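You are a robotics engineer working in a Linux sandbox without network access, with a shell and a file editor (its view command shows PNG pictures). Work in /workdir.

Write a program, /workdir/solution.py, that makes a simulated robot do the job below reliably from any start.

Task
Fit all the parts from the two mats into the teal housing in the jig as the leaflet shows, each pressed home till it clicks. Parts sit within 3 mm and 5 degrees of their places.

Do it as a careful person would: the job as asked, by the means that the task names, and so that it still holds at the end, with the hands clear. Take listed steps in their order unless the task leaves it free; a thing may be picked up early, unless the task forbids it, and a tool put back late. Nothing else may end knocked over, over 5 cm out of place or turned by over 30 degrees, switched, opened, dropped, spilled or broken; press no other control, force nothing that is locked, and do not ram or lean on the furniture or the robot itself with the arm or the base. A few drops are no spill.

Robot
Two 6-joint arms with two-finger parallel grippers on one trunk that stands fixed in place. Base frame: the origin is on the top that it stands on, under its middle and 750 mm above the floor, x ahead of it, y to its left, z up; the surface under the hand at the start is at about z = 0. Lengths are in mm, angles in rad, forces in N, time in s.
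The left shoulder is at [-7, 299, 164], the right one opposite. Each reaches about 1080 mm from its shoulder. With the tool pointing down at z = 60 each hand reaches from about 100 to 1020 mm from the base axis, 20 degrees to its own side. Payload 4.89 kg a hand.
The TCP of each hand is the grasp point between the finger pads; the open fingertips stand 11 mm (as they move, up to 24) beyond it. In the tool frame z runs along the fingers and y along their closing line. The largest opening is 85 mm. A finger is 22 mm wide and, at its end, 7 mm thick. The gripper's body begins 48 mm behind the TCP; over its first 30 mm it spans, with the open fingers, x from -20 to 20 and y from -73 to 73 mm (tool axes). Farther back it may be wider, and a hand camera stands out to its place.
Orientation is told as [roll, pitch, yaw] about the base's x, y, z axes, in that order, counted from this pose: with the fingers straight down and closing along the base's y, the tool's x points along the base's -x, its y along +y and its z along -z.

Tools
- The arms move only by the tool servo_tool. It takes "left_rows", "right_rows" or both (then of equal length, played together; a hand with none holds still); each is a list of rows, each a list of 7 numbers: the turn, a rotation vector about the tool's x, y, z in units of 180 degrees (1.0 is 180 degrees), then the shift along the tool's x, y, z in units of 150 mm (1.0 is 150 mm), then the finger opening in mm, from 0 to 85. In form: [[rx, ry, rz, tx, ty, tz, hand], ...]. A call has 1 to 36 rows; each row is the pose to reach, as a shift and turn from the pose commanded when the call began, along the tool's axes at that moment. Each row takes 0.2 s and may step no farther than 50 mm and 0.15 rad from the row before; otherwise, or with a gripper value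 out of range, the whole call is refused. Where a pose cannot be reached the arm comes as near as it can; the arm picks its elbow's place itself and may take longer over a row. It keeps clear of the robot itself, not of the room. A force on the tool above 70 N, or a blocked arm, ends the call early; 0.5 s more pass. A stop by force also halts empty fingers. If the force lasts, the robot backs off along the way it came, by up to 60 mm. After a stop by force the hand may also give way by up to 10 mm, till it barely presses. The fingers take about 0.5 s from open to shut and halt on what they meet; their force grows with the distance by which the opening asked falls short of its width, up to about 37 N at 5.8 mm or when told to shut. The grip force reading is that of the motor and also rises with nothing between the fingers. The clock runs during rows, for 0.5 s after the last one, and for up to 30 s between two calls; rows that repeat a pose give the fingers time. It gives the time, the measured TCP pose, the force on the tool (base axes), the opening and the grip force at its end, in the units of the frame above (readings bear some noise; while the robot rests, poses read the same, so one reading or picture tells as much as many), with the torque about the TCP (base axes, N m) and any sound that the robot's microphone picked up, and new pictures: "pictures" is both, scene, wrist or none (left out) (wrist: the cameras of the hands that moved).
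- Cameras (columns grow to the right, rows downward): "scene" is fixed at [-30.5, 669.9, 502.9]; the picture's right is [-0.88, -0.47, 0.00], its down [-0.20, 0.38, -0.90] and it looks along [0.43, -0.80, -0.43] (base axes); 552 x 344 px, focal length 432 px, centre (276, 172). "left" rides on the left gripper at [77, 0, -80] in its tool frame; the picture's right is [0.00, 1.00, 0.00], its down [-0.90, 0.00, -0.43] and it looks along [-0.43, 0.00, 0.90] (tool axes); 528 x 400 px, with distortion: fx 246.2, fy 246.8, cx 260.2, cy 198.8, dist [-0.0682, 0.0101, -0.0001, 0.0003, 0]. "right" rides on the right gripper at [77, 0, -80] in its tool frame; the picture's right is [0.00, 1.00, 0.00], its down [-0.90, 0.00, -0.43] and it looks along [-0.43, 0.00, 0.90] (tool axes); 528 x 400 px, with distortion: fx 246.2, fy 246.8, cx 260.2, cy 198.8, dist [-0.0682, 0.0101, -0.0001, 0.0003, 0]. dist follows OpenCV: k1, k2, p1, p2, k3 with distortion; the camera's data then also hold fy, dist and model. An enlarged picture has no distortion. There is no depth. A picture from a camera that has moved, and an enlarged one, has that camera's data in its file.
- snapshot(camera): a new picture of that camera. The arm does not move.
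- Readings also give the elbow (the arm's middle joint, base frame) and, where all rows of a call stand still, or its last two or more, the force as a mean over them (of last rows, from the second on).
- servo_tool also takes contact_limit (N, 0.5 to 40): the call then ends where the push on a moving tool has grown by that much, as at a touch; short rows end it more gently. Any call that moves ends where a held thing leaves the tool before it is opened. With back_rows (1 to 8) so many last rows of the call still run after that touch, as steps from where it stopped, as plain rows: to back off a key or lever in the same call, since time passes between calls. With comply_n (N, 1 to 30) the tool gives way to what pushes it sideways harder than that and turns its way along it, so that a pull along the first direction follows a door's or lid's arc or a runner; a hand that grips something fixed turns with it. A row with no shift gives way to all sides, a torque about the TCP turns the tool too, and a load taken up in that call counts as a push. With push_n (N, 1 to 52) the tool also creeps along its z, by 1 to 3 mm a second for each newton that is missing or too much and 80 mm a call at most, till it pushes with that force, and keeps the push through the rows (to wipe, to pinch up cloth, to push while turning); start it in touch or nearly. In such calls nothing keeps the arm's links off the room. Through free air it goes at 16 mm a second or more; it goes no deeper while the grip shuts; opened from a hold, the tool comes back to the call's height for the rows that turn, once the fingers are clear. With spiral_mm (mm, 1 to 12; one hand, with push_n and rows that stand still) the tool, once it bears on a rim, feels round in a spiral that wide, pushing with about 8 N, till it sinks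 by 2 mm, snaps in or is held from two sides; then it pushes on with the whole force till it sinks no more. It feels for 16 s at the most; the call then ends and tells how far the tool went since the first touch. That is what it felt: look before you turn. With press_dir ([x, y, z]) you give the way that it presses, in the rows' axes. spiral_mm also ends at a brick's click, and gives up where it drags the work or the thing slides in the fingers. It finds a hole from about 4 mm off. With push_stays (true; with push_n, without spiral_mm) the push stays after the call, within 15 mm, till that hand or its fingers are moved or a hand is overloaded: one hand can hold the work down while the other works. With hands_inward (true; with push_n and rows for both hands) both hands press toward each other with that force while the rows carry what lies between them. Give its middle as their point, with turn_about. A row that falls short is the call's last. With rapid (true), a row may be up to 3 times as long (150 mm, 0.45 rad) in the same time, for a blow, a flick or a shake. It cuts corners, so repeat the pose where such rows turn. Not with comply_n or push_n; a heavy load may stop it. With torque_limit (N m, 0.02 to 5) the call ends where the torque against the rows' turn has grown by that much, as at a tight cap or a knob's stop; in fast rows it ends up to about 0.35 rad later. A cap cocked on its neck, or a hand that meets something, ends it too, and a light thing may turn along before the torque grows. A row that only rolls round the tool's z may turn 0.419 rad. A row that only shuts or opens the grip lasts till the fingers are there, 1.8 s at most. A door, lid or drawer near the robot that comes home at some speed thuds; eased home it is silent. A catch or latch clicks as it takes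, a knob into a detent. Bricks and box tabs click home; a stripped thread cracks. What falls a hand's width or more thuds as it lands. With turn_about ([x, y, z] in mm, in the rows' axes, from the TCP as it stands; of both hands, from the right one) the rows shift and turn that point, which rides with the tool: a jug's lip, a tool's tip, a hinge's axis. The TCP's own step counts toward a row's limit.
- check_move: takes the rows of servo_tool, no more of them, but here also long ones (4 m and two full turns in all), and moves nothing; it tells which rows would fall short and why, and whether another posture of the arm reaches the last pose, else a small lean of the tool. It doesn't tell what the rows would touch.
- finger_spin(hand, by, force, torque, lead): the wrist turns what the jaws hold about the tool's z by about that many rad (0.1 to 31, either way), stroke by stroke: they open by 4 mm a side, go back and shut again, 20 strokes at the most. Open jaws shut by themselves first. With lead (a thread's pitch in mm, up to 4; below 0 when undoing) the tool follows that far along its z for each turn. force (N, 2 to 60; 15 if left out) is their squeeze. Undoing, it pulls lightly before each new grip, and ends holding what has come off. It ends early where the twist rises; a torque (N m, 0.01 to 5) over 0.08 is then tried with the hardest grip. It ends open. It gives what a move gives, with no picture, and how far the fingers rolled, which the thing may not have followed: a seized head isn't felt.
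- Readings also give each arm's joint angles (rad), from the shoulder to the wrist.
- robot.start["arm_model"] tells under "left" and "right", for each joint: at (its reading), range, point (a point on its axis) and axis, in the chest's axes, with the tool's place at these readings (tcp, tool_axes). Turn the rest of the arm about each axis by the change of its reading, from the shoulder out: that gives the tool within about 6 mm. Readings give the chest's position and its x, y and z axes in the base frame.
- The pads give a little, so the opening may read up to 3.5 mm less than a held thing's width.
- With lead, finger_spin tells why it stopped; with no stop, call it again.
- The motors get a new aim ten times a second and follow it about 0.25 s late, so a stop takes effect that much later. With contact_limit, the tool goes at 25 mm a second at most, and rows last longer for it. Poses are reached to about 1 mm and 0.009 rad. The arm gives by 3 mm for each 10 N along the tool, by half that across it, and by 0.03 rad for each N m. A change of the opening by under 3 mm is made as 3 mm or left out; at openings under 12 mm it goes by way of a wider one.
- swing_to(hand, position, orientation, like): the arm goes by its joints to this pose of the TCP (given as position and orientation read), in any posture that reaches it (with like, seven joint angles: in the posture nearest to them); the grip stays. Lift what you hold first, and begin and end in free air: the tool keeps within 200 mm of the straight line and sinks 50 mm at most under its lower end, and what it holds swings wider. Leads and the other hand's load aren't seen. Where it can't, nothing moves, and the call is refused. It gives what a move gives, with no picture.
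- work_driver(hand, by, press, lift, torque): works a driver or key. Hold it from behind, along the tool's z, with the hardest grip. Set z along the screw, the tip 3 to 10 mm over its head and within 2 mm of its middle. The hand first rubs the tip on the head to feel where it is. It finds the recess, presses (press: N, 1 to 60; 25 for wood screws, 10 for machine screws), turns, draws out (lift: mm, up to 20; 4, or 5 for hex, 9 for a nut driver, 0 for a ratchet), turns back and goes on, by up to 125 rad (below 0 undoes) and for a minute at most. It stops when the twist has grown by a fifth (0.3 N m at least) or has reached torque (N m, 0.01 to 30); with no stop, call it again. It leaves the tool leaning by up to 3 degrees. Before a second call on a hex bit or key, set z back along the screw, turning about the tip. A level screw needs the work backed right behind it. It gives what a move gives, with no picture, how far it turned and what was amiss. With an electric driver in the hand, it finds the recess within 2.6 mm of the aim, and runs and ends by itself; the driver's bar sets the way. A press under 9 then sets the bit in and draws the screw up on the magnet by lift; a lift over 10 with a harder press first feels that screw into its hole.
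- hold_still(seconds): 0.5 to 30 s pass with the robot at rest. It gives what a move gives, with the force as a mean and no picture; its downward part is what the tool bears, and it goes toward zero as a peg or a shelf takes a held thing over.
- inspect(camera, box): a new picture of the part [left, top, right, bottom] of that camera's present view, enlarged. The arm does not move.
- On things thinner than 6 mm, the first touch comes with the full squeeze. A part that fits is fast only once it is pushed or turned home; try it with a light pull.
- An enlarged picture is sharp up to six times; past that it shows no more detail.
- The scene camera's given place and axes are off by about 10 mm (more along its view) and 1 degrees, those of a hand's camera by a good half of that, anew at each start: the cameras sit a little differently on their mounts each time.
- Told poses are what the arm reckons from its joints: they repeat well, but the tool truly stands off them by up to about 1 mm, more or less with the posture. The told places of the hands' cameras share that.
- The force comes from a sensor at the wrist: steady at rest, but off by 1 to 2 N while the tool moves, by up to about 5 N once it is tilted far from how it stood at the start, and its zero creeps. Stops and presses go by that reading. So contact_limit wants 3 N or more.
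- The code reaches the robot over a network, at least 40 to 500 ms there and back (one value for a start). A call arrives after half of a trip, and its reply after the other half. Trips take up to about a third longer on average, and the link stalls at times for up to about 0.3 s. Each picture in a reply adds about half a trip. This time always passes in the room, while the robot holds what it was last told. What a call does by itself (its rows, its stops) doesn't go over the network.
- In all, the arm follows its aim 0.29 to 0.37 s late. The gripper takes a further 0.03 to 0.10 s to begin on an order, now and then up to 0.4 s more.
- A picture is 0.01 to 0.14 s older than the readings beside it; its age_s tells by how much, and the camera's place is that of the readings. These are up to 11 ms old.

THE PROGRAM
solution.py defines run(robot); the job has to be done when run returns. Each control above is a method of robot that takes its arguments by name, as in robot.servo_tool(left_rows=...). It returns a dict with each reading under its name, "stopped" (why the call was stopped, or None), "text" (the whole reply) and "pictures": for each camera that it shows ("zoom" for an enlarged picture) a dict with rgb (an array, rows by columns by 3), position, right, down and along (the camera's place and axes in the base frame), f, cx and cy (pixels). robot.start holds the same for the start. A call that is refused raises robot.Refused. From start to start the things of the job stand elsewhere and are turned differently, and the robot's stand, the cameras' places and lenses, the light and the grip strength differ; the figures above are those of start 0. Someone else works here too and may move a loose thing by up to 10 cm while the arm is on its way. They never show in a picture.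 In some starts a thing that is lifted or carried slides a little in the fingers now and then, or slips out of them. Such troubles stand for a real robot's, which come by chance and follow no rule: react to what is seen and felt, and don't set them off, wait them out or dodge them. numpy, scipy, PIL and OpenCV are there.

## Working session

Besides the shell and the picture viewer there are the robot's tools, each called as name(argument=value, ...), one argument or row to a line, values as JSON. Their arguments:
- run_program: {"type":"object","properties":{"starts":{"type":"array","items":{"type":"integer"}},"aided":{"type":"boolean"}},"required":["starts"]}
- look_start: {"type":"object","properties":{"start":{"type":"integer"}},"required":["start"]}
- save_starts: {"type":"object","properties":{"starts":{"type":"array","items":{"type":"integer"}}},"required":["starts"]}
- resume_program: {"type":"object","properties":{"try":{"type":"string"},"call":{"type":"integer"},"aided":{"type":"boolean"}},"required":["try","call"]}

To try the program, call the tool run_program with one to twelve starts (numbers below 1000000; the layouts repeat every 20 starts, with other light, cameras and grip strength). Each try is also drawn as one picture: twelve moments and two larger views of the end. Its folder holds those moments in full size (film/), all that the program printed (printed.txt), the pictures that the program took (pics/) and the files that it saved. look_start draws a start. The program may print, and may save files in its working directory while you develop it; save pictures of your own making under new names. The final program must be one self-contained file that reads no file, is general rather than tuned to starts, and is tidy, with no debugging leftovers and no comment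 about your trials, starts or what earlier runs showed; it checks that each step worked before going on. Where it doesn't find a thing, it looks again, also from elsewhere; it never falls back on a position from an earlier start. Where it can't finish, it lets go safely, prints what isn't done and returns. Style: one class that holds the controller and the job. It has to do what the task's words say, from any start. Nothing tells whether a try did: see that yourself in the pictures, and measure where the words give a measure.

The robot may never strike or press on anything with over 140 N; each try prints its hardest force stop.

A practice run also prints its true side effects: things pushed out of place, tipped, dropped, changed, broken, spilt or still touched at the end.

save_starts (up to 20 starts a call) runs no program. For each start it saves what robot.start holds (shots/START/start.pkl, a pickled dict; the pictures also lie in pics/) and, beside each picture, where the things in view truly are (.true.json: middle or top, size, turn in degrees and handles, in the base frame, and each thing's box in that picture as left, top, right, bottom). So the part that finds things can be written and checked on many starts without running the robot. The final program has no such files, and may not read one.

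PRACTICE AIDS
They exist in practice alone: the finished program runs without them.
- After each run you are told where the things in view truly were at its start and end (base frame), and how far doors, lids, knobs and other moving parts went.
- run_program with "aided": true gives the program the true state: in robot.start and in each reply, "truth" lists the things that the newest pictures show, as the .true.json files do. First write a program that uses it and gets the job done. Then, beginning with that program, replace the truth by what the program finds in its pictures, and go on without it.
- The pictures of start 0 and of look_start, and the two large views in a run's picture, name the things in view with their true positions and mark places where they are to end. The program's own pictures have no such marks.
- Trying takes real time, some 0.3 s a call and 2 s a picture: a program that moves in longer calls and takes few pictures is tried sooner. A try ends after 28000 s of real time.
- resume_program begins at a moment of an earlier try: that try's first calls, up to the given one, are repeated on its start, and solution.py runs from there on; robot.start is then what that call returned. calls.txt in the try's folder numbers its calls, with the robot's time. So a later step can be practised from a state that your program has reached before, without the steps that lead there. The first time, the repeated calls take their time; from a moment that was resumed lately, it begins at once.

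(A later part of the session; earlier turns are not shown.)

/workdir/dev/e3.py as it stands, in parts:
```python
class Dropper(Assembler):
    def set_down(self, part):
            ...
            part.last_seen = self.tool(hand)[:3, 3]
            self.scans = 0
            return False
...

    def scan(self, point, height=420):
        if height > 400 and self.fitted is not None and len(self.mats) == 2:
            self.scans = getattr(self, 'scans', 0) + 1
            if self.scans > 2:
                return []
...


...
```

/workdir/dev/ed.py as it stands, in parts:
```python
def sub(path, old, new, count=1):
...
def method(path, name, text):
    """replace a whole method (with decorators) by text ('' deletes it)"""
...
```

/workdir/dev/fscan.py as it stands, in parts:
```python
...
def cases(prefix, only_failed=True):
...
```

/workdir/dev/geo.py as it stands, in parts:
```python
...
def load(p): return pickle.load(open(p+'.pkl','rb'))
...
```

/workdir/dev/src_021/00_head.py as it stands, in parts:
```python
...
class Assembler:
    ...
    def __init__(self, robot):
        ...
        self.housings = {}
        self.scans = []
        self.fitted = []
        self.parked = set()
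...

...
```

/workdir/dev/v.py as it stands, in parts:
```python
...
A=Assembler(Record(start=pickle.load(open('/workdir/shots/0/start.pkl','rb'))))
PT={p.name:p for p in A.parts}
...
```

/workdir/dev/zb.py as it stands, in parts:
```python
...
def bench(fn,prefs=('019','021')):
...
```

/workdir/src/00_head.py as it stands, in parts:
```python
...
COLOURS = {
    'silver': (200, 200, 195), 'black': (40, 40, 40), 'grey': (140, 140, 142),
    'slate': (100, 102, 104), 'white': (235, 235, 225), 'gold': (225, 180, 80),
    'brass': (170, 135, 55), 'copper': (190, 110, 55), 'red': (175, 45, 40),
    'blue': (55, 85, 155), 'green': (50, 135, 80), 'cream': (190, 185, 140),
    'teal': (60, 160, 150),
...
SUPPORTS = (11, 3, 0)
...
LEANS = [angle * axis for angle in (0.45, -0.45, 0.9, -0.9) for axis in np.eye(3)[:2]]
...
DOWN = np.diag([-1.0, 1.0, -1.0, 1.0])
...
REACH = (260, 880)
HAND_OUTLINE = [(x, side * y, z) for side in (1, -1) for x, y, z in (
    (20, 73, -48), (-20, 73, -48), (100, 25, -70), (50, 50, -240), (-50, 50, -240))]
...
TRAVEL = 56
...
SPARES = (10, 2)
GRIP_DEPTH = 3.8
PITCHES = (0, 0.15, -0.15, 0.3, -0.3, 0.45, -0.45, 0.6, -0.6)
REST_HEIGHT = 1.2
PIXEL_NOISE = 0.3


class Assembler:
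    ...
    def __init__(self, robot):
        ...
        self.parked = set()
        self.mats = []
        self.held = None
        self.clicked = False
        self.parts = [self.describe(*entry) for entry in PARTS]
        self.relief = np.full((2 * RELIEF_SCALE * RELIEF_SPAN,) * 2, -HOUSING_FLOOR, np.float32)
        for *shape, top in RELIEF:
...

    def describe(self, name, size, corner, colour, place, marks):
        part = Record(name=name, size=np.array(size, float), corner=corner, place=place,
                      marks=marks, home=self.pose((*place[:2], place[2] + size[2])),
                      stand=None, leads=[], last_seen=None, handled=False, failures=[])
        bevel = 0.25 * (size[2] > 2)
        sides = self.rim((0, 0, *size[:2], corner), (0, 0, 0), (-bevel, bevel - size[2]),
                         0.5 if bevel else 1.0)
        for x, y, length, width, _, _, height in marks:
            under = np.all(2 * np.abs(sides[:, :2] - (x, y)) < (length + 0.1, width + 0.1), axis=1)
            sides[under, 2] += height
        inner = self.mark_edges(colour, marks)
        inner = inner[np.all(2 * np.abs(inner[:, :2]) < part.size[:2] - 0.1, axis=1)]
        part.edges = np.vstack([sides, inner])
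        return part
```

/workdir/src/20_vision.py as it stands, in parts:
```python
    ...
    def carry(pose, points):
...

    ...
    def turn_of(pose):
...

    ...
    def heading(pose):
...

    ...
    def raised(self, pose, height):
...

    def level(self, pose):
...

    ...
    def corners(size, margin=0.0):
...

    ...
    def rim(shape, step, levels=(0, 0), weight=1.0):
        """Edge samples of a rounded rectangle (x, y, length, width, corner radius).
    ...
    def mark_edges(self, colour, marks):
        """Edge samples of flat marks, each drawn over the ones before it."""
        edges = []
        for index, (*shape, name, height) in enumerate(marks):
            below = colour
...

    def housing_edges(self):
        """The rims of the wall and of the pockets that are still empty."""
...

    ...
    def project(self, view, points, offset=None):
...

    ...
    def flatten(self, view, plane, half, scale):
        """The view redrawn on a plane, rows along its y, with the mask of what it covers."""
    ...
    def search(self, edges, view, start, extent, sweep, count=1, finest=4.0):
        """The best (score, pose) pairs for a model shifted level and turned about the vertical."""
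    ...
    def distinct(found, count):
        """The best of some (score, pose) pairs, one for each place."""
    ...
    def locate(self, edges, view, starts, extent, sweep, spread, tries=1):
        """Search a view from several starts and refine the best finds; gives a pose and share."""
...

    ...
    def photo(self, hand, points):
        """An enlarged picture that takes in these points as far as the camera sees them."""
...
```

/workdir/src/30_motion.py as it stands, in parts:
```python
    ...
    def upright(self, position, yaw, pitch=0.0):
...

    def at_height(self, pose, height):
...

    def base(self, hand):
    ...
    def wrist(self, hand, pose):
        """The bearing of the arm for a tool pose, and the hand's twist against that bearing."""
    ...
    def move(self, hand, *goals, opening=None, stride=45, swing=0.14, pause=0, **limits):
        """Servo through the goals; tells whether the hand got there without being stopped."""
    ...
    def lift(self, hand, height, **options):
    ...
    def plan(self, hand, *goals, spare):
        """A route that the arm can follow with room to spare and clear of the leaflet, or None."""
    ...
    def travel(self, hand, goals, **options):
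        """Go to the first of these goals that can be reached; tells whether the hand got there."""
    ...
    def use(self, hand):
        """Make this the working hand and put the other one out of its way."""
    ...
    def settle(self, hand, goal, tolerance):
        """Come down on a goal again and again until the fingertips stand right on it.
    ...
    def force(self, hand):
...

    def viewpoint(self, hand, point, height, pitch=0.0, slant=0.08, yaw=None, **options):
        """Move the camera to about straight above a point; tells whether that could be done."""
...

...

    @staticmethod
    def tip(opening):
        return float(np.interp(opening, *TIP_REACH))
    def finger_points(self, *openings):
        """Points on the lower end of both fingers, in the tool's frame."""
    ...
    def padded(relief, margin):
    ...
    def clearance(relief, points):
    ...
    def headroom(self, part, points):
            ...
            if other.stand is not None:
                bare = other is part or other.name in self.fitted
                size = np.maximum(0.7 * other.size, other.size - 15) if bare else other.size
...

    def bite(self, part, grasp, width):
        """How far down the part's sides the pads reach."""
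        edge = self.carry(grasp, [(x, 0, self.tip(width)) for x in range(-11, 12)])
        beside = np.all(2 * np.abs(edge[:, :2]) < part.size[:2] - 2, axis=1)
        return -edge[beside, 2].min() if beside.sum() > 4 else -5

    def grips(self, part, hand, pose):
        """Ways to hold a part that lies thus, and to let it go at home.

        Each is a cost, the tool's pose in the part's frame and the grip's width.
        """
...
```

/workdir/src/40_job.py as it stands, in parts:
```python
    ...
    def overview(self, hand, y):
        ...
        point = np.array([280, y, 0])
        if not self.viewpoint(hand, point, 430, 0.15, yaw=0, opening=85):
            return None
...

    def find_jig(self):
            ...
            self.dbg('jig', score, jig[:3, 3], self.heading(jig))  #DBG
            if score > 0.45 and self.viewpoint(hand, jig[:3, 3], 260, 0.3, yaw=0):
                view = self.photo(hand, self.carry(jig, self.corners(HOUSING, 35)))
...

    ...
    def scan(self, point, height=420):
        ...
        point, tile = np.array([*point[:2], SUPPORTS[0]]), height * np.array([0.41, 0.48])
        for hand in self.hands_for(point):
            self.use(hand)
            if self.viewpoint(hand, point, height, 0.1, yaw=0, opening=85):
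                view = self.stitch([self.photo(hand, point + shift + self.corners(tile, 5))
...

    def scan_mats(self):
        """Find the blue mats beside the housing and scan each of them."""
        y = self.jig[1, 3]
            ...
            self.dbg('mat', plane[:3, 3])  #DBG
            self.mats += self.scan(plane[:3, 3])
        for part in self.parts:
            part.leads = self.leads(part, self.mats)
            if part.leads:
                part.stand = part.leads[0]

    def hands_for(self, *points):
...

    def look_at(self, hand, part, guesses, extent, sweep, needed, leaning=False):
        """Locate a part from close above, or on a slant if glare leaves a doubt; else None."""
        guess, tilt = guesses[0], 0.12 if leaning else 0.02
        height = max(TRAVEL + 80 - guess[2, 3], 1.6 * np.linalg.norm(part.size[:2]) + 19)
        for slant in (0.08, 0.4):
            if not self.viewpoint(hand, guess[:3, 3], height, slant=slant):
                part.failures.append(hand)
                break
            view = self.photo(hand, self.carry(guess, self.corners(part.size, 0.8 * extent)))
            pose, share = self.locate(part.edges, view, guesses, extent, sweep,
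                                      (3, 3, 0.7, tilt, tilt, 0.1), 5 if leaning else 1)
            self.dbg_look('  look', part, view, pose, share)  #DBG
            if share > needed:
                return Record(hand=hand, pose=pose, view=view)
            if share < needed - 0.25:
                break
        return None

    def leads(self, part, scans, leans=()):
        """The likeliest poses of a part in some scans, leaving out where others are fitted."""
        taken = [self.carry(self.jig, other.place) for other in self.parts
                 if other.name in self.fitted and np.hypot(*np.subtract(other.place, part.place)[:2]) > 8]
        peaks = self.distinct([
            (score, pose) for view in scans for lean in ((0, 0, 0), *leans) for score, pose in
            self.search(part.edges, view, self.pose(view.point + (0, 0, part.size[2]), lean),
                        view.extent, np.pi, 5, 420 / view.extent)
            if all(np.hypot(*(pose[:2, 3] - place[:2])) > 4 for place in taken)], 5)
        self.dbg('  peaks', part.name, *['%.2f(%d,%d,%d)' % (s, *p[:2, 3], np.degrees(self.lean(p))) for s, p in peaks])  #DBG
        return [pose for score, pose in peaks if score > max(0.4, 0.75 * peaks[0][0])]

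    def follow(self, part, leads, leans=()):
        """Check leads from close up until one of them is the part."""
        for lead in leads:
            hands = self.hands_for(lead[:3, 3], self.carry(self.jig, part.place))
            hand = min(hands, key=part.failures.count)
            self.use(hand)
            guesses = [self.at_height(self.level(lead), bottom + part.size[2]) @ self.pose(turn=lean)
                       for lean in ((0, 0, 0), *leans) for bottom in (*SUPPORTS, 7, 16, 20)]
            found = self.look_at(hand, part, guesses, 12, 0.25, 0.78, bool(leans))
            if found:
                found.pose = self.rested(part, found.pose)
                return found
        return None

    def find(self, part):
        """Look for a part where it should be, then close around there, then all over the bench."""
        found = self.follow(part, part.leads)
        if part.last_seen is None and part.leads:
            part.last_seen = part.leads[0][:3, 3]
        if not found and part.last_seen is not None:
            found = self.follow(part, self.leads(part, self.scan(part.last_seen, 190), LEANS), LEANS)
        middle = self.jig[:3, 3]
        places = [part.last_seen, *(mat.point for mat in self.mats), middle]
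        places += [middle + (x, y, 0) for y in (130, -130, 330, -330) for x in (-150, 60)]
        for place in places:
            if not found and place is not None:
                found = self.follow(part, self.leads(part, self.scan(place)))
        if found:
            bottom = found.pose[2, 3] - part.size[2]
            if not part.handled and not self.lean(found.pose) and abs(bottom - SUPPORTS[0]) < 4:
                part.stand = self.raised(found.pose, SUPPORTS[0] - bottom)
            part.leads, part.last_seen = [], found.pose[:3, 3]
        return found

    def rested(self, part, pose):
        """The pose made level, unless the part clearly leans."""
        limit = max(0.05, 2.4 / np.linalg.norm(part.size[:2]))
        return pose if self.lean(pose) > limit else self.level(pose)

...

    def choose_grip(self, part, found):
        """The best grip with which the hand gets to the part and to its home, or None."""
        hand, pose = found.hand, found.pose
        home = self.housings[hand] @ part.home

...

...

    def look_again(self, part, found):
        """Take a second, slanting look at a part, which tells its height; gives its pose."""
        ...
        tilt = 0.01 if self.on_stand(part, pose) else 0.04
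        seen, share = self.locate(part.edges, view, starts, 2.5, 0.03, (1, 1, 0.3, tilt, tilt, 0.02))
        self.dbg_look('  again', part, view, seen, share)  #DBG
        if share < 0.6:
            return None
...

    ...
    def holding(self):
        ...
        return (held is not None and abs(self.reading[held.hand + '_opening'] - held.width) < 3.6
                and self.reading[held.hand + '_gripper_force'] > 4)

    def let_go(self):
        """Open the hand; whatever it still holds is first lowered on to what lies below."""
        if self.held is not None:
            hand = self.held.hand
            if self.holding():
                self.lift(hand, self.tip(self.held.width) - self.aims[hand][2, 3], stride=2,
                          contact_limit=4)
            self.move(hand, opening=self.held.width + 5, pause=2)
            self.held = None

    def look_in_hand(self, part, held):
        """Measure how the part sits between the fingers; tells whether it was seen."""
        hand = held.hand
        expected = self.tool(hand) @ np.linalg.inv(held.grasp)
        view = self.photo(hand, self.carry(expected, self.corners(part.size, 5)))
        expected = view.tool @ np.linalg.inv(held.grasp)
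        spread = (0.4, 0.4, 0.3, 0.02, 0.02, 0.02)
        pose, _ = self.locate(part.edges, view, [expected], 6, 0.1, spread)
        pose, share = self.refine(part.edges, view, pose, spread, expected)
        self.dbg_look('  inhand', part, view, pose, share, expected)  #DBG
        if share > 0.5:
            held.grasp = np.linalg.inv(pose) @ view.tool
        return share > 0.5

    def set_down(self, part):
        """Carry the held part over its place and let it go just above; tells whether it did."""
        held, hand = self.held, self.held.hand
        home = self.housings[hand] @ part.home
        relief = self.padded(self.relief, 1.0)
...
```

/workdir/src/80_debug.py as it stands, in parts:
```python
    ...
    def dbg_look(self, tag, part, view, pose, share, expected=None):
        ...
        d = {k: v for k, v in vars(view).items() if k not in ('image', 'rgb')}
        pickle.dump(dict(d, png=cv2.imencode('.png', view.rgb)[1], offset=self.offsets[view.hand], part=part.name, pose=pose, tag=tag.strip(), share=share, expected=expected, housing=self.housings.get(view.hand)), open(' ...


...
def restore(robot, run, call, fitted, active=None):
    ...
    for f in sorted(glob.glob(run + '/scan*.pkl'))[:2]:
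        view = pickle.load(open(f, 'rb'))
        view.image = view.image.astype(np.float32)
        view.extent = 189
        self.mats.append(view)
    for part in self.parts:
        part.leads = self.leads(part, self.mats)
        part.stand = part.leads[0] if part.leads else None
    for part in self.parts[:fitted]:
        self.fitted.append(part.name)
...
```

```bash
cd /workdir && rm -rf dev/src_035 && cp -r src dev/src_035 && python3 - <<'E'
exec(open('dev/ed.py').read())
# ---- head
sub('00_head.py', "PITCHES = (0, 0.15, -0.15, 0.3, -0.3, 0.45, -0.45, 0.6, -0.6)\n",
"""PITCHES = (0, 0.15, -0.15, 0.3, -0.3, 0.45, -0.45, 0.6, -0.6)
# An overturned part is taken with the hand pitched as low as the camera allows, and put down so.
TIPPED = 1.15
""")
sub('00_head.py', "        self.mats = []\n", "        self.scans = []\n")
method('00_head.py', 'describe', '''
    def describe(self, name, size, corner, colour, place, marks):
        """A part as it lies top up, with its bare faces: the same part on its back or side."""
        part = Record(name=name, size=np.array(size, float), colour=COLOURS[colour], place=place,
                      marks=marks, home=self.pose((*place[:2], place[2] + size[2])),
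                      edges=self.part_edges(size, corner, colour, marks), upright=True,
                      stand=None, leads=[], last_seen=None, failures=[], misses=[])
        length, width, height = size
        height += max([mark[6] for mark in marks if mark[3] == width], default=0)
        sizes = {(length, width, height), (length, height, width), (width, height, length)}
        part.faces = [Record(**{**vars(part), 'size': np.array(size), 'marks': [], 'upright': False,
                                'edges': self.part_edges(size, 1.0, colour, []),
                                'on_side': size[2] > height})
                      for size in sorted(sizes) if size[2] < 6 * size[1]]
        return part
''')
sub('20_vision.py', "    def housing_edges(self):", '''    def part_edges(self, size, corner, colour, marks):
        """Edge samples of a part's outline and of the marks inside it."""
        bevel = 0.25 * (size[2] > 2)
        sides = self.rim((0, 0, *size[:2], corner), (0, 0, 0), (-bevel, bevel - size[2]),
                         0.5 if bevel else 1.0)
        for x, y, length, width, _, _, height in marks:
            under = np.all(2 * np.abs(sides[:, :2] - (x, y)) < (length + 0.1, width + 0.1), axis=1)
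            sides[under, 2] += height
        inner = self.mark_edges(colour, marks)
        inner = inner[np.all(2 * np.abs(inner[:, :2]) < np.subtract(size[:2], 0.1), axis=1)]
        return np.vstack([sides, inner])

    def housing_edges(self):''')
sub('20_vision.py', '''        edges = []
        for index, (*shape, name, height) in enumerate(marks):''', '''        edges = [np.empty((0, 10))]
        for index, (*shape, name, height) in enumerate(marks):''')
sub('20_vision.py', "    @staticmethod\n    def camera_pose(picture):", '''    def coloured(self, face, view, pose):
        """Whether a face at this pose would show its own colour nearly all over."""
        grid = np.array(list(product(np.linspace(-0.3, 0.3, 5), repeat=2))) * face.size[:2]
        spots = self.project(view, self.carry(pose, np.c_[grid, 0 * grid[:, 0]]))
        seen = cv2.remap(view.image, spots[None].astype(np.float32), None, cv2.INTER_LINEAR)[0]
        own = np.linalg.norm(face.colour)
        along = seen @ face.colour / own
        alike = along > 0.985 * np.linalg.norm(seen, axis=1)
        return np.mean(alike & (along > 0.45 * own) & (along < 1.8 * own)) > 0.75

    @staticmethod
    def camera_pose(picture):''')

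# ---- motion
sub('30_motion.py', "bare = other is part or other.name in self.fitted", "bare = other.name in (part.name, *self.fitted)")
method('30_motion.py', 'bite', '''
    def bite(self, part, grasp, width):
        """How far down the part's sides the pads reach."""
        edge = self.carry(grasp, [(x, 0, self.tip(width)) for x in range(-11, 12)])
        for x, _, length, breadth, _, _, height in part.marks:
            if breadth == part.size[1]:
                edge[2 * np.abs(edge[:, 0] - x) < length - 2, 2] -= height
        beside = np.all(2 * np.abs(edge[:, :2]) < part.size[:2] - 2, axis=1)
        return -edge[beside, 2].min() if beside.sum() > 4 else -5
''')
method('30_motion.py', 'grips', '''
    def crowding(self, part, hand, pose, grip, relief):
        """The cost of a grip on a part that lies astray, among whatever is in the fingers' way."""
        tool = pose @ grip.grasp
        if self.lean(tool) > 0.9 or self.carry(tool, HAND_OUTLINE)[:, 2].min() < 22:
            return np.inf
        fingers = self.carry(tool, self.finger_points(grip.width + 1, grip.width + 8))
        underside = self.carry(pose, self.corners(part.size) - (0, 0, part.size[2]))
        free = min(0, fingers[:, 2].min() - min(SUPPORTS[1], *underside[:, 2]),
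                   self.headroom(part, fingers),
                   self.clearance(relief, self.carry(np.linalg.inv(self.housings[hand]), fingers)))
        bite = self.bite(part, grip.grasp, grip.width) + free / pose[2, 2]
        return 20 * max(0, (2.5 if grip.pitch else 3.3) - bite) + 4 * self.lean(tool)

    def grips(self, part, hand, pose):
        """Ways to hold a part that lies thus, and to let it go at home or to tip it over.

        Each has a cost and a grasp, which is the tool's pose in the part's frame.
        """
        relief, grips = self.padded(self.relief, 1.0), []
        astray = not self.on_stand(part, pose)
        for quarter, pitch in product(range(4), PITCHES):
            width, length = part.size[1 - quarter % 2], part.size[quarter % 2]
            if width > 78 or not part.upright and (pitch > 0 or part.on_side and quarter % 2 == 0):
                continue
            span = max(5, int(length / 4)) if astray else 0 if pitch else 3
            for offset in 2 * np.arange(-span, span + 1):
                grasp = (self.upright((0, 0, -GRIP_DEPTH), quarter * np.pi / 2, pitch)
                         @ self.pose((6 * np.sign(pitch) - offset, 0, -self.tip(width))))
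                grip = Record(hand=hand, grasp=grasp, width=width, pitch=pitch,
                              cost=0.15 * abs(offset) + 0.02 * width + 0.03 * max(0, length - 22))
                if part.upright:
                    grip.cost += self.drop_height(part, grasp, width, relief) + 20 * abs(pitch)
                else:
                    grip.cost += 40 * (pitch - min(PITCHES))
                if astray:
                    grip.cost += self.crowding(part, hand, pose, grip, relief) + 0.25 * abs(offset)
                grips.append(grip)
        return [grip for grip in grips if grip.cost < np.inf]
''')

# ---- job
sub('40_job.py', '''        """Find the blue mats beside the housing and scan each of them."""''', '''        """Find the blue mats beside the housing, and scan them and the bench between them."""''')
sub('40_job.py', '''            self.mats += self.scan(plane[:3, 3])
        for part in self.parts:
            part.leads = self.leads(part, self.mats)
            if part.leads:
                part.stand = part.leads[0]
''', '''            self.scans += self.scan(plane[:3, 3])
        for part in self.parts:
            part.leads = self.leads(part, self.scans)
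            if part.leads:
                part.stand = part.leads[0].pose
        self.scans += self.scan(self.jig[:3, 3], 520)
''')
method('40_job.py', 'hands_for', '''
    def strain(self, hand, point):
        """How far a point is outside the hand's easy reach."""
        radius = np.linalg.norm(point[:2] - self.base(hand))
        return abs(radius - np.clip(radius, *REACH))

    def hands_for(self, *points):
        """The calibrated hands, the one that reaches these points most easily first."""
        return sorted(self.housings, key=lambda hand: (
            sum(self.strain(hand, point) for point in points),
            np.linalg.norm(points[0][:2] - self.base(hand))))

    def free_spots(self):
        """Places on the bench that are bare, near the jig and in reach of both hands."""
        spots = []
        for view in self.scans:
            image, covered = self.flatten(view, self.pose(view.point - (0, 0, 8)), 110, 0.5)
            busy = cv2.morphologyEx(image, cv2.MORPH_GRADIENT, np.ones((3, 3))).max(2)
            busy = cv2.dilate(np.where(covered, busy, 255), np.ones((35, 35)))
            for row, column in product(range(20, 201, 10), repeat=2):
                spot = view.point + (2 * column - 220, 2 * row - 220, 0)
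                cost = busy[row, column] + 0.1 * np.linalg.norm(spot - self.jig[:3, 3])
                spots.append((cost + sum(self.strain(hand, spot) for hand in self.housings), spot))
        return [spot for _, spot in sorted(spots, key=lambda item: item[0])[:20]]
''')
method('40_job.py', 'look_at', '''
    def look_at(self, hand, part, guesses, extent, sweep, needed, leaning=False):
        """Locate a part from close above, or on a slant if glare leaves a doubt; else None."""
        guess, tilt = guesses[0], 0.12 if leaning else 0.02
        height = max(TRAVEL + 80 - guess[2, 3], 1.6 * np.linalg.norm(part.size[:2]) + 19)
        for slant, turn in ((0.08, 0), (0.4, 0), (0.4, 2)):
            yaw = self.heading(self.aims[hand] @ DOWN) + turn
            if not self.viewpoint(hand, guess[:3, 3], height, yaw, slant=slant):
                part.failures.append(hand)
                break
            view = self.photo(hand, self.carry(guess, self.corners(part.size, 0.8 * extent)))
            pose, share = self.locate(part.edges, view, guesses, extent, sweep,
                                      (3, 3, 0.7, tilt, tilt, 0.1), 6 if leaning else 1)
            self.dbg_look('  look', part, view, pose, share)  #DBG
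            if share > needed and (part.upright or self.coloured(part, view, pose)):
                return Record(hand=hand, part=part, pose=pose, view=view)
            if share < needed - 0.2:
                break
        return None
''')
method('40_job.py', 'leads', '''
    def leads(self, part, scans, leans=()):
        """Where the top of a part seems to be in some scans, but for where others are fitted."""
        taken = [self.carry(self.jig, other.place) for other in self.parts
                 if other.name in self.fitted
                 and np.hypot(*np.subtract(other.place, part.place)[:2]) > 8]
        peaks = self.distinct([
            (score, pose) for view in scans for lean in ((0, 0, 0), *leans) for score, pose in
            self.search(part.edges, view, self.pose(view.point + (0, 0, part.size[2]), lean),
                        view.extent, np.pi, 5, 420 / view.extent)
            if all(np.hypot(*(pose[:2, 3] - place[:2])) > 4 for place in taken)], 5)
        self.dbg('  peaks', part.name, *['%.2f(%d,%d,%d)' % (s, *p[:2, 3], np.degrees(self.lean(p))) for s, p in peaks])  #DBG
        return [Record(part=part, pose=pose, score=score) for score, pose in peaks
                if score > max(0.4, 0.75 * peaks[0][0])]

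    def bare_leads(self, part, scans):
        """Where a part seems to lie overturned: patches of its colour that weren't there before."""
        leads = []
        for face, view in product(part.faces, scans):
            start = self.pose((*view.point[:2], SUPPORTS[1] + face.size[2]))
            for score, pose in self.search(face.edges, view, start, view.extent, np.pi / 2, 15,
                                           420 / view.extent):
                if score > 0.5 and self.coloured(face, view, pose):
                    before = max(self.search(face.edges, old, pose, 5, 0)[0][0]
                                 for old in self.scans)
                    if before < 0.75 * score:
                        leads.append(Record(part=face, pose=pose, score=score - 0.1 - before / 5))
        leads = sorted(leads, key=lambda lead: -lead.score)[:4]
        self.dbg('  bare', *['%.2f(%d,%d)%s' % (l.score, *l.pose[:2, 3], l.part.size) for l in leads])  #DBG
        return leads
''')
method('40_job.py', 'follow', '''
    def follow(self, leads, leans=()):
        """Check leads from close up, the best first, until one of them is the part."""
        for lead in sorted(leads, key=lambda lead: -lead.score):
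            part = lead.part
            hands = self.hands_for(lead.pose[:3, 3], self.carry(self.jig, part.place))
            hand = min(hands, key=part.failures.count)
            self.use(hand)
            turns = (0, np.pi) if leans and part.upright else (0,)
            guesses = [self.at_height(self.level(lead.pose), bottom + part.size[2])
                       @ self.pose(turn=(0, 0, turn)) @ self.pose(turn=lean) for turn in turns
                       for lean in ((0, 0, 0), *leans) for bottom in (*SUPPORTS, 7, 16, 20)]
            found = self.look_at(hand, part, guesses, 12, 0.25, 0.78, bool(leans))
            if found:
                found.pose = self.rested(part, found.pose)
                return found
        return None
''')
method('40_job.py', 'find', '''
    def find(self, part):
        """Look for a part where it should be, then close around there, then all over the bench."""
        found, fresh = self.follow(part.leads), part.last_seen is None
        if fresh and part.leads:
            part.last_seen = part.leads[0].pose[:3, 3]
        middle = self.jig[:3, 3]
        places = [part.last_seen, *(view.point for view in self.scans)]
        places += [middle + (x, y, 0) for y in (130, -130, 330, -330) for x in (-150, 60)]
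        for place, height, leans in [(part.last_seen, 190, LEANS), *product(places, [420], [()])]:
            if not found and place is not None:
                scans = self.scan(place, height)
                found = self.follow(self.leads(part, scans, leans) + self.bare_leads(part, scans),
                                    leans)
        if found:
            bottom = found.pose[2, 3] - part.size[2]
            if fresh and found.part is part and not self.lean(found.pose) and 7 < bottom < 15:
                part.stand = self.raised(found.pose, SUPPORTS[0] - bottom)
            part.leads, part.last_seen = [], found.pose[:3, 3]
        return found
''')
sub('40_job.py', "limit = max(0.05, 2.4 / np.linalg.norm(part.size[:2]))", "limit = max(0.05, (2.4 if part.upright else 6) / np.linalg.norm(part.size[:2]))")
method('40_job.py', 'choose_grip', '''
    def choose_grip(self, found):
        """The best grip with which the hand gets to the part, or None.

        The hand must get to its home as well, unless it is overturned or no hand manages both.
        """
        hand, part = found.hand, found.part
        direct = part.upright and not set(self.housings) <= set(part.failures)
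        frames = (found.pose, self.housings[hand] @ part.home)[:1 + direct]

        def effort(grip):
            twist = max(abs(self.wrist(hand, frame @ grip.grasp)[1]) for frame in frames)
            misses = sum(np.exp(-np.linalg.norm((grip.grasp - miss.grasp)[:2, 3]) / 15)
                         for miss in part.misses if miss.width == grip.width)
            onward = np.cos(self.heading(found.pose @ grip.grasp @ DOWN) - self.tipping_yaw)
            return (grip.cost + 0.1 * twist + 10 * (twist > 2.9) + 5 * misses
                    - 5 * onward * (not part.upright and part.on_side))

        self.move(hand, opening=part.size[:2].min() + 8, pause=2)
        grips = sorted(self.grips(part, hand, found.pose), key=effort)[:120]
        for spare, grip in product(SPARES, grips):
            if self.plan(hand, *(frame @ grip.grasp for frame in frames), spare=spare):
                self.dbg('  cost', grip.cost, 'direct', direct, 'spare', spare)  #DBG
                grip.direct = direct
                return grip
        part.failures.append(hand)
        return None
''')
sub('00_head.py', "        self.clicked = False\n", "        self.clicked = False\n        self.tipping_yaw = 0.0\n")
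sub('40_job.py', '''    def look_again(self, part, found):''', '''    def look_again(self, found):''')
sub('40_job.py', '''        hand, pose = found.hand, found.pose
        first = ''', '''        hand, part, pose = found.hand, found.part, found.pose
        first = ''')
sub('40_job.py', '''        seen, share = self.locate(part.edges, view, starts, 2.5, 0.03, (1, 1, 0.3, tilt, tilt, 0.02))
''', '''        seen, share = self.locate(part.edges, view, starts, 2.5, 0.03,
                                  (1, 1, 0.3, tilt, tilt, 0.02), 4)
''')
method('40_job.py', 'pick', '''
    def pick(self, found):
        """Take a part up; tells whether it is in the hand."""
        hand, part, grip = found.hand, found.part, self.choose_grip(found)
        if not grip:
            return False
        width, height = grip.width, TRAVEL + 60 * self.lean(found.pose)
        above = self.at_height(found.pose @ grip.grasp, height)
        pose = self.look_again(found) if self.travel(hand, [above], opening=width + 8) else None
        if pose is not None:
            astray = not self.on_stand(part, pose)
            goal = self.raised(pose @ grip.grasp, -astray * min(3, 0.5 + len(part.misses)))
            self.dbg('  grasp', grip.grasp @ DOWN, width)  #DBG
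            self.move(hand, self.at_height(goal, height - 8))
            grounded = not self.move(hand, goal, stride=2, contact_limit=4)
            if not grounded:
                self.settle(hand, goal, 0.4)
            grip.grasp = np.linalg.inv(pose) @ self.tool(hand)
            self.dbg('  bite', self.bite(part, grip.grasp, width), grounded, self.force(hand))  #DBG
            if self.bite(part, grip.grasp, width) > -0.5:
                # A thin part that the pads only just reach is squeezed out by a firm grip.
                squeeze = 3 if astray and part.size[2] < 2 else 4.5
                push = {'push_n': 2} if grounded else {}
                self.move(hand, opening=width + 2, pause=4 * grounded, **push)
                self.move(hand, opening=width - squeeze, pause=2, **push)
                self.dbg('  grip', self.reading[hand + '_opening'], self.reading[hand + '_gripper_force'], self.reading[hand + '_contact_force'], 'c%d' % self.robot.calls)  #DBG
                self.held = grip
            self.move(hand, self.at_height(self.aims[hand], height), stride=5)
        if not self.holding():
            part.misses.append(grip)
            self.let_go()
        return self.held is not None
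''')
sub('40_job.py', "self.reading[held.hand + '_gripper_force'] > 4)", "self.reading[held.hand + '_gripper_force'] > 1.5)")
method('40_job.py', 'let_go', '''
    def let_go(self):
        """Open the hand; whatever it still holds is first lowered on to what lies below."""
        if self.held is not None:
            hand = self.held.hand
            if self.holding():
                fingers = self.carry(self.aims[hand], self.finger_points(self.held.width))
                self.lift(hand, -1 - fingers[:, 2].min(), stride=2, contact_limit=4)
            self.move(hand, opening=self.held.width + 5, pause=2)
            self.held = None

    def set_aside(self, part, face):
        """Put the held part down at a free spot, tipping it over if it isn't top up."""
        hand, pitch = self.held.hand, self.held.pitch if face.upright else TIPPED
        height = TRAVEL + part.size.max() / 2
        self.move(hand, self.at_height(self.aims[hand], height), stride=25)
        goals = [self.upright((*spot[:2], height), turn + self.wrist(hand, self.pose(spot))[0], pitch)
                 for spot in self.free_spots() for turn in (0, 0.7, -0.7, 1.4, -1.4)]
        if self.holding():
            self.travel(hand, goals, stride=25)
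        self.let_go()
        self.dbg('  aside', self.tool(hand)[:3, 3], np.degrees(self.heading(self.aims[hand] @ DOWN)), np.degrees(self.lean(self.aims[hand])), 'c%d' % self.robot.calls)  #DBG
        self.tipping_yaw = self.heading(self.aims[hand] @ DOWN)
        part.last_seen = self.carry(self.tool(hand), (0, 0, 15))
        part.failures.clear()
        part.misses.clear()
        self.move(hand, self.raised(self.aims[hand] @ self.pose((0, 0, -40)), 10), stride=8)
''')
method('40_job.py', 'fit', '''
    def bring(self, part, found):
        """Get a part to its place, or a step nearer to that; tells whether it is there."""
        if found.part is part and 'seat' not in part.failures[-1:]:
            error = np.linalg.inv(self.housings[found.hand] @ part.home) @ found.pose
            if np.linalg.norm(error[:2, 3]) < 8 and np.linalg.norm(self.turn_of(error)) < 0.3:
                return True
        if self.pick(found):
            if self.held.direct:
                return self.set_down(part)
            self.set_aside(part, found.part)
        return False

    def fit(self, part):
        """Bring a part home, starting over from wherever it lies after a mishap."""
        self.clicked = False
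        for _ in range(14):
            found = self.find(part)
            if not found:
                break
            if self.bring(part, found) and self.seat(found.hand, part):
                return True
        return False
''')
method('30_motion.py', 'viewpoint', '''
    def viewpoint(self, hand, point, height, yaw, pitch=0.0, slant=0.08, **options):
        """Move the camera to about straight above a point; tells whether that could be done."""
        goals = []
        for turned in yaw + np.pi / 4 * np.array([0, 1, -1, 2, -2, 3, -3, 4]):
            camera = self.upright((0, 0, 0), turned, pitch) @ self.mounts[hand]
            sight = height * np.array([slant * np.cos(turned), slant * np.sin(turned), -1])
            goals.append(self.upright(point - sight - camera[:3, 3], turned, pitch))
        return self.travel(hand, goals, **options)
''')
sub('40_job.py', "self.viewpoint(hand, point, 430, 0.15, yaw=0, opening=85)", "self.viewpoint(hand, point, 430, 0, 0.15, opening=85)")
sub('40_job.py', "self.viewpoint(hand, jig[:3, 3], 260, 0.3, yaw=0)", "self.viewpoint(hand, jig[:3, 3], 260, 0, 0.3)")
sub('40_job.py', "self.viewpoint(hand, point, height, 0.1, yaw=0, opening=85)", "self.viewpoint(hand, point, height, 0, 0.1, opening=85)")
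sub('80_debug.py', "part=part.name, pose=pose,", "part=part.name, size=part.size, upright=part.upright, pose=pose,")
sub('80_debug.py', '''[:2]:
        view = pickle.load(open(f, 'rb'))
        view.image = view.image.astype(np.float32)
        view.extent = 189
        self.mats.append(view)
    for part in self.parts:
        part.leads = self.leads(part, self.mats)
        part.stand = part.leads[0] if part.leads else None''', '''[:3]:
        view = pickle.load(open(f, 'rb'))
        view.image = view.image.astype(np.float32)
        self.scans.append(view)
    for part in self.parts:
        part.leads = self.leads(part, self.scans[:2])
        part.stand = part.leads[0].pose if part.leads else None''')
E
sed -i "s/if height > 400 and self.fitted is not None and len(self.mats) == 2:/if height == 420 and len(self.scans) == 3:/; s/self.scans = 0/self.wide = 0/; s/self.scans = getattr(self, 'scans', 0) + 1/self.wide = getattr(self, 'wide', 0) + 1/; s/if self.scans > 2:/if self.wide > 2:/" dev/e3.py
grep -n "upright" src/*.py | grep -v "self.upright\|def upright" | cut -c1-150; dev/build.sh dev/e3.py; tail -14 dev/e3.py
```

```text
src/00_head.py:152:                      edges=self.part_edges(size, corner, colour, marks), upright=True,
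src/00_head.py:157:        part.faces = [Record(**{**vars(part), 'size': np.array(size), 'marks': [], 'upright': False,
src/30_motion.py:265:            if width > 78 or not part.upright and (pitch > 0 or part.on_side and quarter % 2 == 0):
src/30_motion.py:273:                if part.upright:
src/40_job.py:166:            if share > needed and (part.upright or self.coloured(part, view, pose)):
src/40_job.py:209:            turns = (0, np.pi) if leans and part.upright else (0,)
src/40_job.py:241:        limit = max(0.05, (2.4 if part.upright else 6) / np.linalg.norm(part.size[:2]))
src/40_job.py:257:        direct = part.upright and not set(self.housings) <= set(part.failures)
src/40_job.py:266:                    - 5 * onward * (not part.upright and part.on_side))
src/40_job.py:353:        hand, pitch = self.held.hand, self.held.pitch if face.upright else TIPPED
src/80_debug.py:34:        pickle.dump(dict(d, png=cv2.imencode('.png', view.rgb)[1], offset=self.offsets[view.hand], part=part.name, size=part.size, 
1420 solution.py
            self.wide = 0
            return False
        return super().set_down(part)

    def scan(self, point, height=420):
        if height == 420 and len(self.scans) == 3:
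            self.wide = getattr(self, 'wide', 0) + 1
            if self.wide > 2:
                return []
        return super().scan(point, height)


def run(robot):
    Dropper(Counted(robot)).run()
```

```bash
cd /workdir && ls runs | tail -3 && python3 - <<'E'
exec(open('dev/ed.py').read())
sub('00_head.py', "colour, marks), upright=True,", "colour, marks), up='top',")
sub('00_head.py', '''        part.faces = [Record(**{**vars(part), 'size': np.array(size), 'marks': [], 'upright': False,
                                'edges': self.part_edges(size, 1.0, colour, []),
                                'on_side': size[2] > height})
''', '''        part.faces = [Record(**dict(vars(part), size=np.array(size), marks=[],
                                    edges=self.part_edges(size, 1.0, colour, []),
                                    up='side' if size[2] > height else 'back'))
''')
sub('30_motion.py', "if width > 78 or not part.upright and (pitch > 0 or part.on_side and quarter % 2 == 0):",
 "if width > 78 or part.up != 'top' and pitch > 0 or part.up == 'side' and quarter % 2 == 0:")
sub('30_motion.py', "if part.upright:", "if part.up == 'top':")
sub('40_job.py', "(part.upright or self.coloured", "(part.up == 'top' or self.coloured")
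sub('40_job.py', "if leans and part.upright else", "if leans and part.up == 'top' else")
sub('40_job.py', "(2.4 if part.upright else 6)", "(2.4 if part.up == 'top' else 6)")
sub('40_job.py', "direct = part.upright and not", "direct = part.up == 'top' and not")
sub('40_job.py', "(not part.upright and part.on_side))", "(part.up == 'side'))")
sub('40_job.py', "if face.upright else TIPPED", "if face.up == 'top' else TIPPED")
sub('80_debug.py', "upright=part.upright", "up=part.up")
E
dev/build.sh dev/e3.py && cat > dev/face2.py <<'E'
exec(open('/workdir/dev/fscan.py').read().split("if __name__")[0])
A.dbg=lambda *a:None
for p in A.parts: print(p.name,[(f.up,tuple(f.size)) for f in p.faces])
for name,v in cases('035'):
    part=PT[name]; t=time.time()
    A.scans=[]; A.jig=v.jig
    for f in sorted(glob.glob(v.run+'/scan*.pkl'))[:2]:
        o=pickle.load(open(f,'rb')); o.image=o.image.astype(np.float32); A.scans.append(o); A.offsets[o.hand]=o.offset
    L=A.bare_leads(part,[v])
    print(v.tag.ljust(22),'%.0fs'%(time.time()-t),' | '.join('%s %.2f (%d,%d)'%(l.part.up,l.score,*l.pose[:2,3]) for l in L))
A.housings={'left':A.jig,'right':A.jig}
print(np.array(A.free_spots()).round(), A.jig[:3,3])
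E
python3 dev/face2.py 2>&1 | sed 's/np.float64//g' | cut -c1-170
```

```text
036_start4
036_start6
036_start7
1420 solution.py
charging board [('back', ((28.0), (39.0), (3.4)))]
mainboard [('back', ((26.0), (46.0), (3.5)))]
wide-angle camera [('side', ((14.0), (6.3), (14.0))), ('back', ((14.0), (14.0), (6.3)))]
main camera [('side', ((18.0), (7.2), (18.0))), ('back', ((18.0), (18.0), (7.2)))]
earpiece [('side', (np.int64(10), np.int64(5), np.int64(18))), ('back', (np.int64(10), np.int64(18), np.int64(5))), ('side', (np.int64(18), np.int64(5), np.int64(10)))]
selfie camera [('side', (np.int64(11), np.int64(5), np.int64(11))), ('back', (np.int64(11), np.int64(11), np.int64(5)))]
headphone socket [('side', (np.int64(8), np.int64(5), np.int64(15))), ('side', (np.int64(15), np.int64(5), np.int64(8))), ('back', (np.int64(15), np.int64(8), np.int64(5)
buzzer [('side', ((10.0), (4.6), (16.0))), ('back', ((10.0), (16.0), (4.6))), ('side', ((16.0), (4.6), (10.0)))]
loudspeaker [('side', (np.int64(16), np.int64(5), np.int64(21))), ('back', (np.int64(16), np.int64(21), np.int64(5))), ('side', (np.int64(21), np.int64(5), np.int64(16)))
aerial [('side', ((33.0), (3.0), (12.5))), ('back', ((33.0), (12.5), (3.0)))]
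side key [('side', ((34.0), (3.0), (12.5))), ('back', ((34.0), (12.5), (3.0)))]
shield can [('side', ((20.0), (2.8), (12.0))), ('back', ((20.0), (12.0), (2.8)))]
card reader [('side', (np.int64(16), np.int64(3), np.int64(17))), ('back', (np.int64(16), np.int64(17), np.int64(3))), ('side', (np.int64(17), np.int64(3), np.int64(16)))
battery [('back', ((73.0), (52.0), (5.6)))]
charging coil [('back', ((44.0), (40.0), (1.5)))]
link board [('side', ((98.6), (2.7), (9.0))), ('back', ((98.6), (9.0), (2.7)))]
short cover [('back', ((19.3), (42.0), (1.2)))]
long cover [('back', ((20.7), (62.0), (1.2)))]
1 wide-angle camera    2s back 0.67 (406,112) | side 0.45 (405,114) | side 0.42 (409,111) | side 0.40 (406,106)
1 aerial               1s back 0.73 (327,-299) | side 0.34 (264,-204) | side 0.34 (307,-203)
1 shield can           1s back 0.49 (402,-191)
1 link board           0s back 0.67 (318,-170)
10 side key            1s back 0.66 (310,-325) | side 0.53 (266,-298) | side 0.52 (268,-303) | side 0.49 (272,-296)
10 shield can          1s back 0.61 (389,-203)
10 link board          0s back 0.59 (296,-255)
10 long cover          0s 
11 side key            1s side 0.59 (269,-130) | back 0.48 (269,-128)
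11 shield can          1s back 0.64 (369,-154) | side 0.49 (285,-131) | side 0.37 (280,-131)
12 buzzer              2s back 0.56 (240,61)
12 side key            1s back 0.72 (351,-240)
12 link board          0s back 0.66 (336,-229)
12 short cover         0s back 0.53 (276,-323)
2 selfie camera        1s back 0.53 (410,269)
2 headphone socket     2s side 0.70 (343,219) | side 0.55 (346,218) | side 0.52 (340,217) | side 0.47 (298,156)
2 buzzer               2s back 0.73 (231,158)
2 shield can           1s back 0.72 (368,-262)
2 link board           0s back 0.68 (255,-172)
3 wide-angle camera    2s side 0.56 (405,-30)
3 main camera          1s back 0.60 (389,-38) | side 0.54 (377,-145) | side 0.47 (306,9)
3 earpiece             2s back 0.60 (397,93) | side 0.43 (320,118) | side 0.40 (326,99) | side 0.38 (398,92)
3 headphone socket     2s back 0.75 (358,119) | side 0.53 (361,117) | side 0.50 (353,119) | side 0.49 (274,47)
3 aerial               1s back 0.70 (282,-241)
3 link board           0s back 0.63 (300,-207)
3 long cover           0s back 0.75 (231,82) | back 0.42 (232,88) | back 0.37 (159,61)
4 card reader          2s back 0.68 (398,-186)
4 link board           0s back 0.64 (306,-190)
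5 headphone socket     2s side 0.56 (339,44) | side 0.43 (275,86)
5 buzzer               2s back 0.59 (257,-59) | side 0.56 (239,-61) | back 0.54 (256,-45) | side 0.53 (239,-60)
5 card reader          2s 
5 link board           0s back 0.59 (316,-146)
6 main camera          1s back 0.60 (418,161) | back 0.59 (443,96) | side 0.49 (442,68) | back 0.47 (464,99)
6 link board           0s back 0.64 (284,-67) | back 0.56 (292,-69) | back 0.53 (276,-66)
7 wide-angle camera    2s back 0.71 (361,183) | back 0.34 (338,174)
7 headphone socket     2s side 0.79 (370,172) | side 0.68 (368,170) | side 0.60 (374,172) | back 0.56 (371,172)
7 buzzer               2s back 0.69 (240,117)
7 side key             1s back 0.69 (307,-48)
7 link board           0s back 0.59 (289,-23) | back 0.51 (300,-23)
8 link board           0s back 0.62 (330,-54)
9 main camera          1s back 0.68 (375,-45) | side 0.56 (297,-98) | side 0.56 (342,-46) | back 0.55 (376,-68)
9 selfie camera        1s side 0.75 (381,-69) | side 0.67 (343,-69) | side 0.67 (347,-84) | back 0.62 (379,-86)
9 side key             0s back 0.73 (333,-251)
9 shield can           1s back 0.56 (371,-137)
9 link board           0s back 0.63 (306,-178)
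9 long cover           0s back 0.49 (241,-43)
[[ 187. -173.   11.]
 [ 227. -173.   11.]
 [ 207. -173.   11.]
 [ 367.  365.   11.]
 [ 327.  345.   11.]
 [ 387.  365.   11.]
 [ 467.  345.   11.]
 [ 407.  365.   11.]
 [ 427.  365.   11.]
 [ 307.  345.   11.]
 [ 327.  365.   11.]
 [ 447.  365.   11.]
 [ 347.  365.   11.]
 [ 327. -373.   11.]
 [ 467.  365.   11.]
 [ 307.  365.   11.]
 [ 307. -373.   11.]
 [ 347. -373.   11.]
 [ 287.  345.   11.]
 [ 347.  345.   11.]] [309.73 -62.78  11.5 ]
```

```bash
cd /workdir && ls && ls dev src && wc -l src/*.py && cat dev/build.sh && cat dev/e3.py
```

```text
__pycache__
dev
pics
runs
shots
solution.py
src
start0
dev:
a.png
b.png
brief.sh
build.sh
cal0.pkl
cal1.py
drops.py
e1.py
e2.py
e3.py
e4.py
e5.py
e6.py
ed.py
ev.py
face1.py
face2.py
fails.py
fit1.npy
fit1.py
fit2.npy
fit2.py
fscan.py
geo.py
hous2.py
hous_v.png
jig.py
lay.py
lay2.py
leaf0.png
leaf1.png
leaf2.png
lib.py
m_left0.png
m_left1.png
m_scene0.png
m_scene1.png
model0.py
mont.py
multi.py
parts0.py
parts1.pkl
parts1.py
parts2.py
parts_t.png
rim.py
show.py
sil.py
src_021
src_031
src_035
sum.sh
v.py
zb.py
zb2.py
zb3.py
zb4.py

src:
00_head.py
20_vision.py
30_motion.py
40_job.py
80_debug.py
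90_tail.py
  161 src/00_head.py
  307 src/20_vision.py
  308 src/30_motion.py
  545 src/40_job.py
   66 src/80_debug.py
    5 src/90_tail.py
 1392 total
#!/bin/bash
cd /workdir
if [ "$1" = final ]; then
  cat $(ls src/[0-9]*.py | grep -v debug) | grep -v '#DBG' > solution.py
elif [ -n "$1" ]; then
  cat src/[0-8]*.py "$1" > solution.py
else
  cat src/[0-9]*.py > solution.py
fi
python3 -m py_compile solution.py && wc -l solution.py

class Dropper(Assembler):
    def set_down(self, part):
        if self.jig[1, 3] < 300 and not getattr(part, 'dropped', False):
            part.dropped = True
            rng = self.__dict__.setdefault('rng', np.random.default_rng(int(abs(self.jig[0, 3]) * 1000)))
            hand, held = self.held.hand, self.held
            goal = self.at_height(self.housings[hand] @ part.home @ held.grasp, TRAVEL)
            self.move(hand, self.at_height(self.aims[hand], TRAVEL))
            poses = self.path(hand, [goal], 25, 0.14)[:36]
            k = int(rng.uniform(0.1, 1.0) * len(poses))
            rows = self.rows(hand, poses[:k + 2], held.width - 4.5)
            for row in rows[hand + '_rows'][k:]:
                row[6] = min(85, held.width + 6)
            self.reading = self.robot.servo_tool(**rows)
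            self.aims[hand], self.openings[hand] = self.tool(hand), min(85, held.width + 6)
            self.dbg('  DROP', self.tool(hand)[:3, 3], self.reading.get('heard'), 'c%d' % self.robot.calls)
            self.held = None
            part.last_seen = self.tool(hand)[:3, 3]
            self.wide = 0
            return False
        return super().set_down(part)

    def scan(self, point, height=420):
        if height == 420 and len(self.scans) == 3:
            self.wide = getattr(self, 'wide', 0) + 1
            if self.wide > 2:
                return []
        return super().scan(point, height)


def run(robot):
    Dropper(Counted(robot)).run()
```

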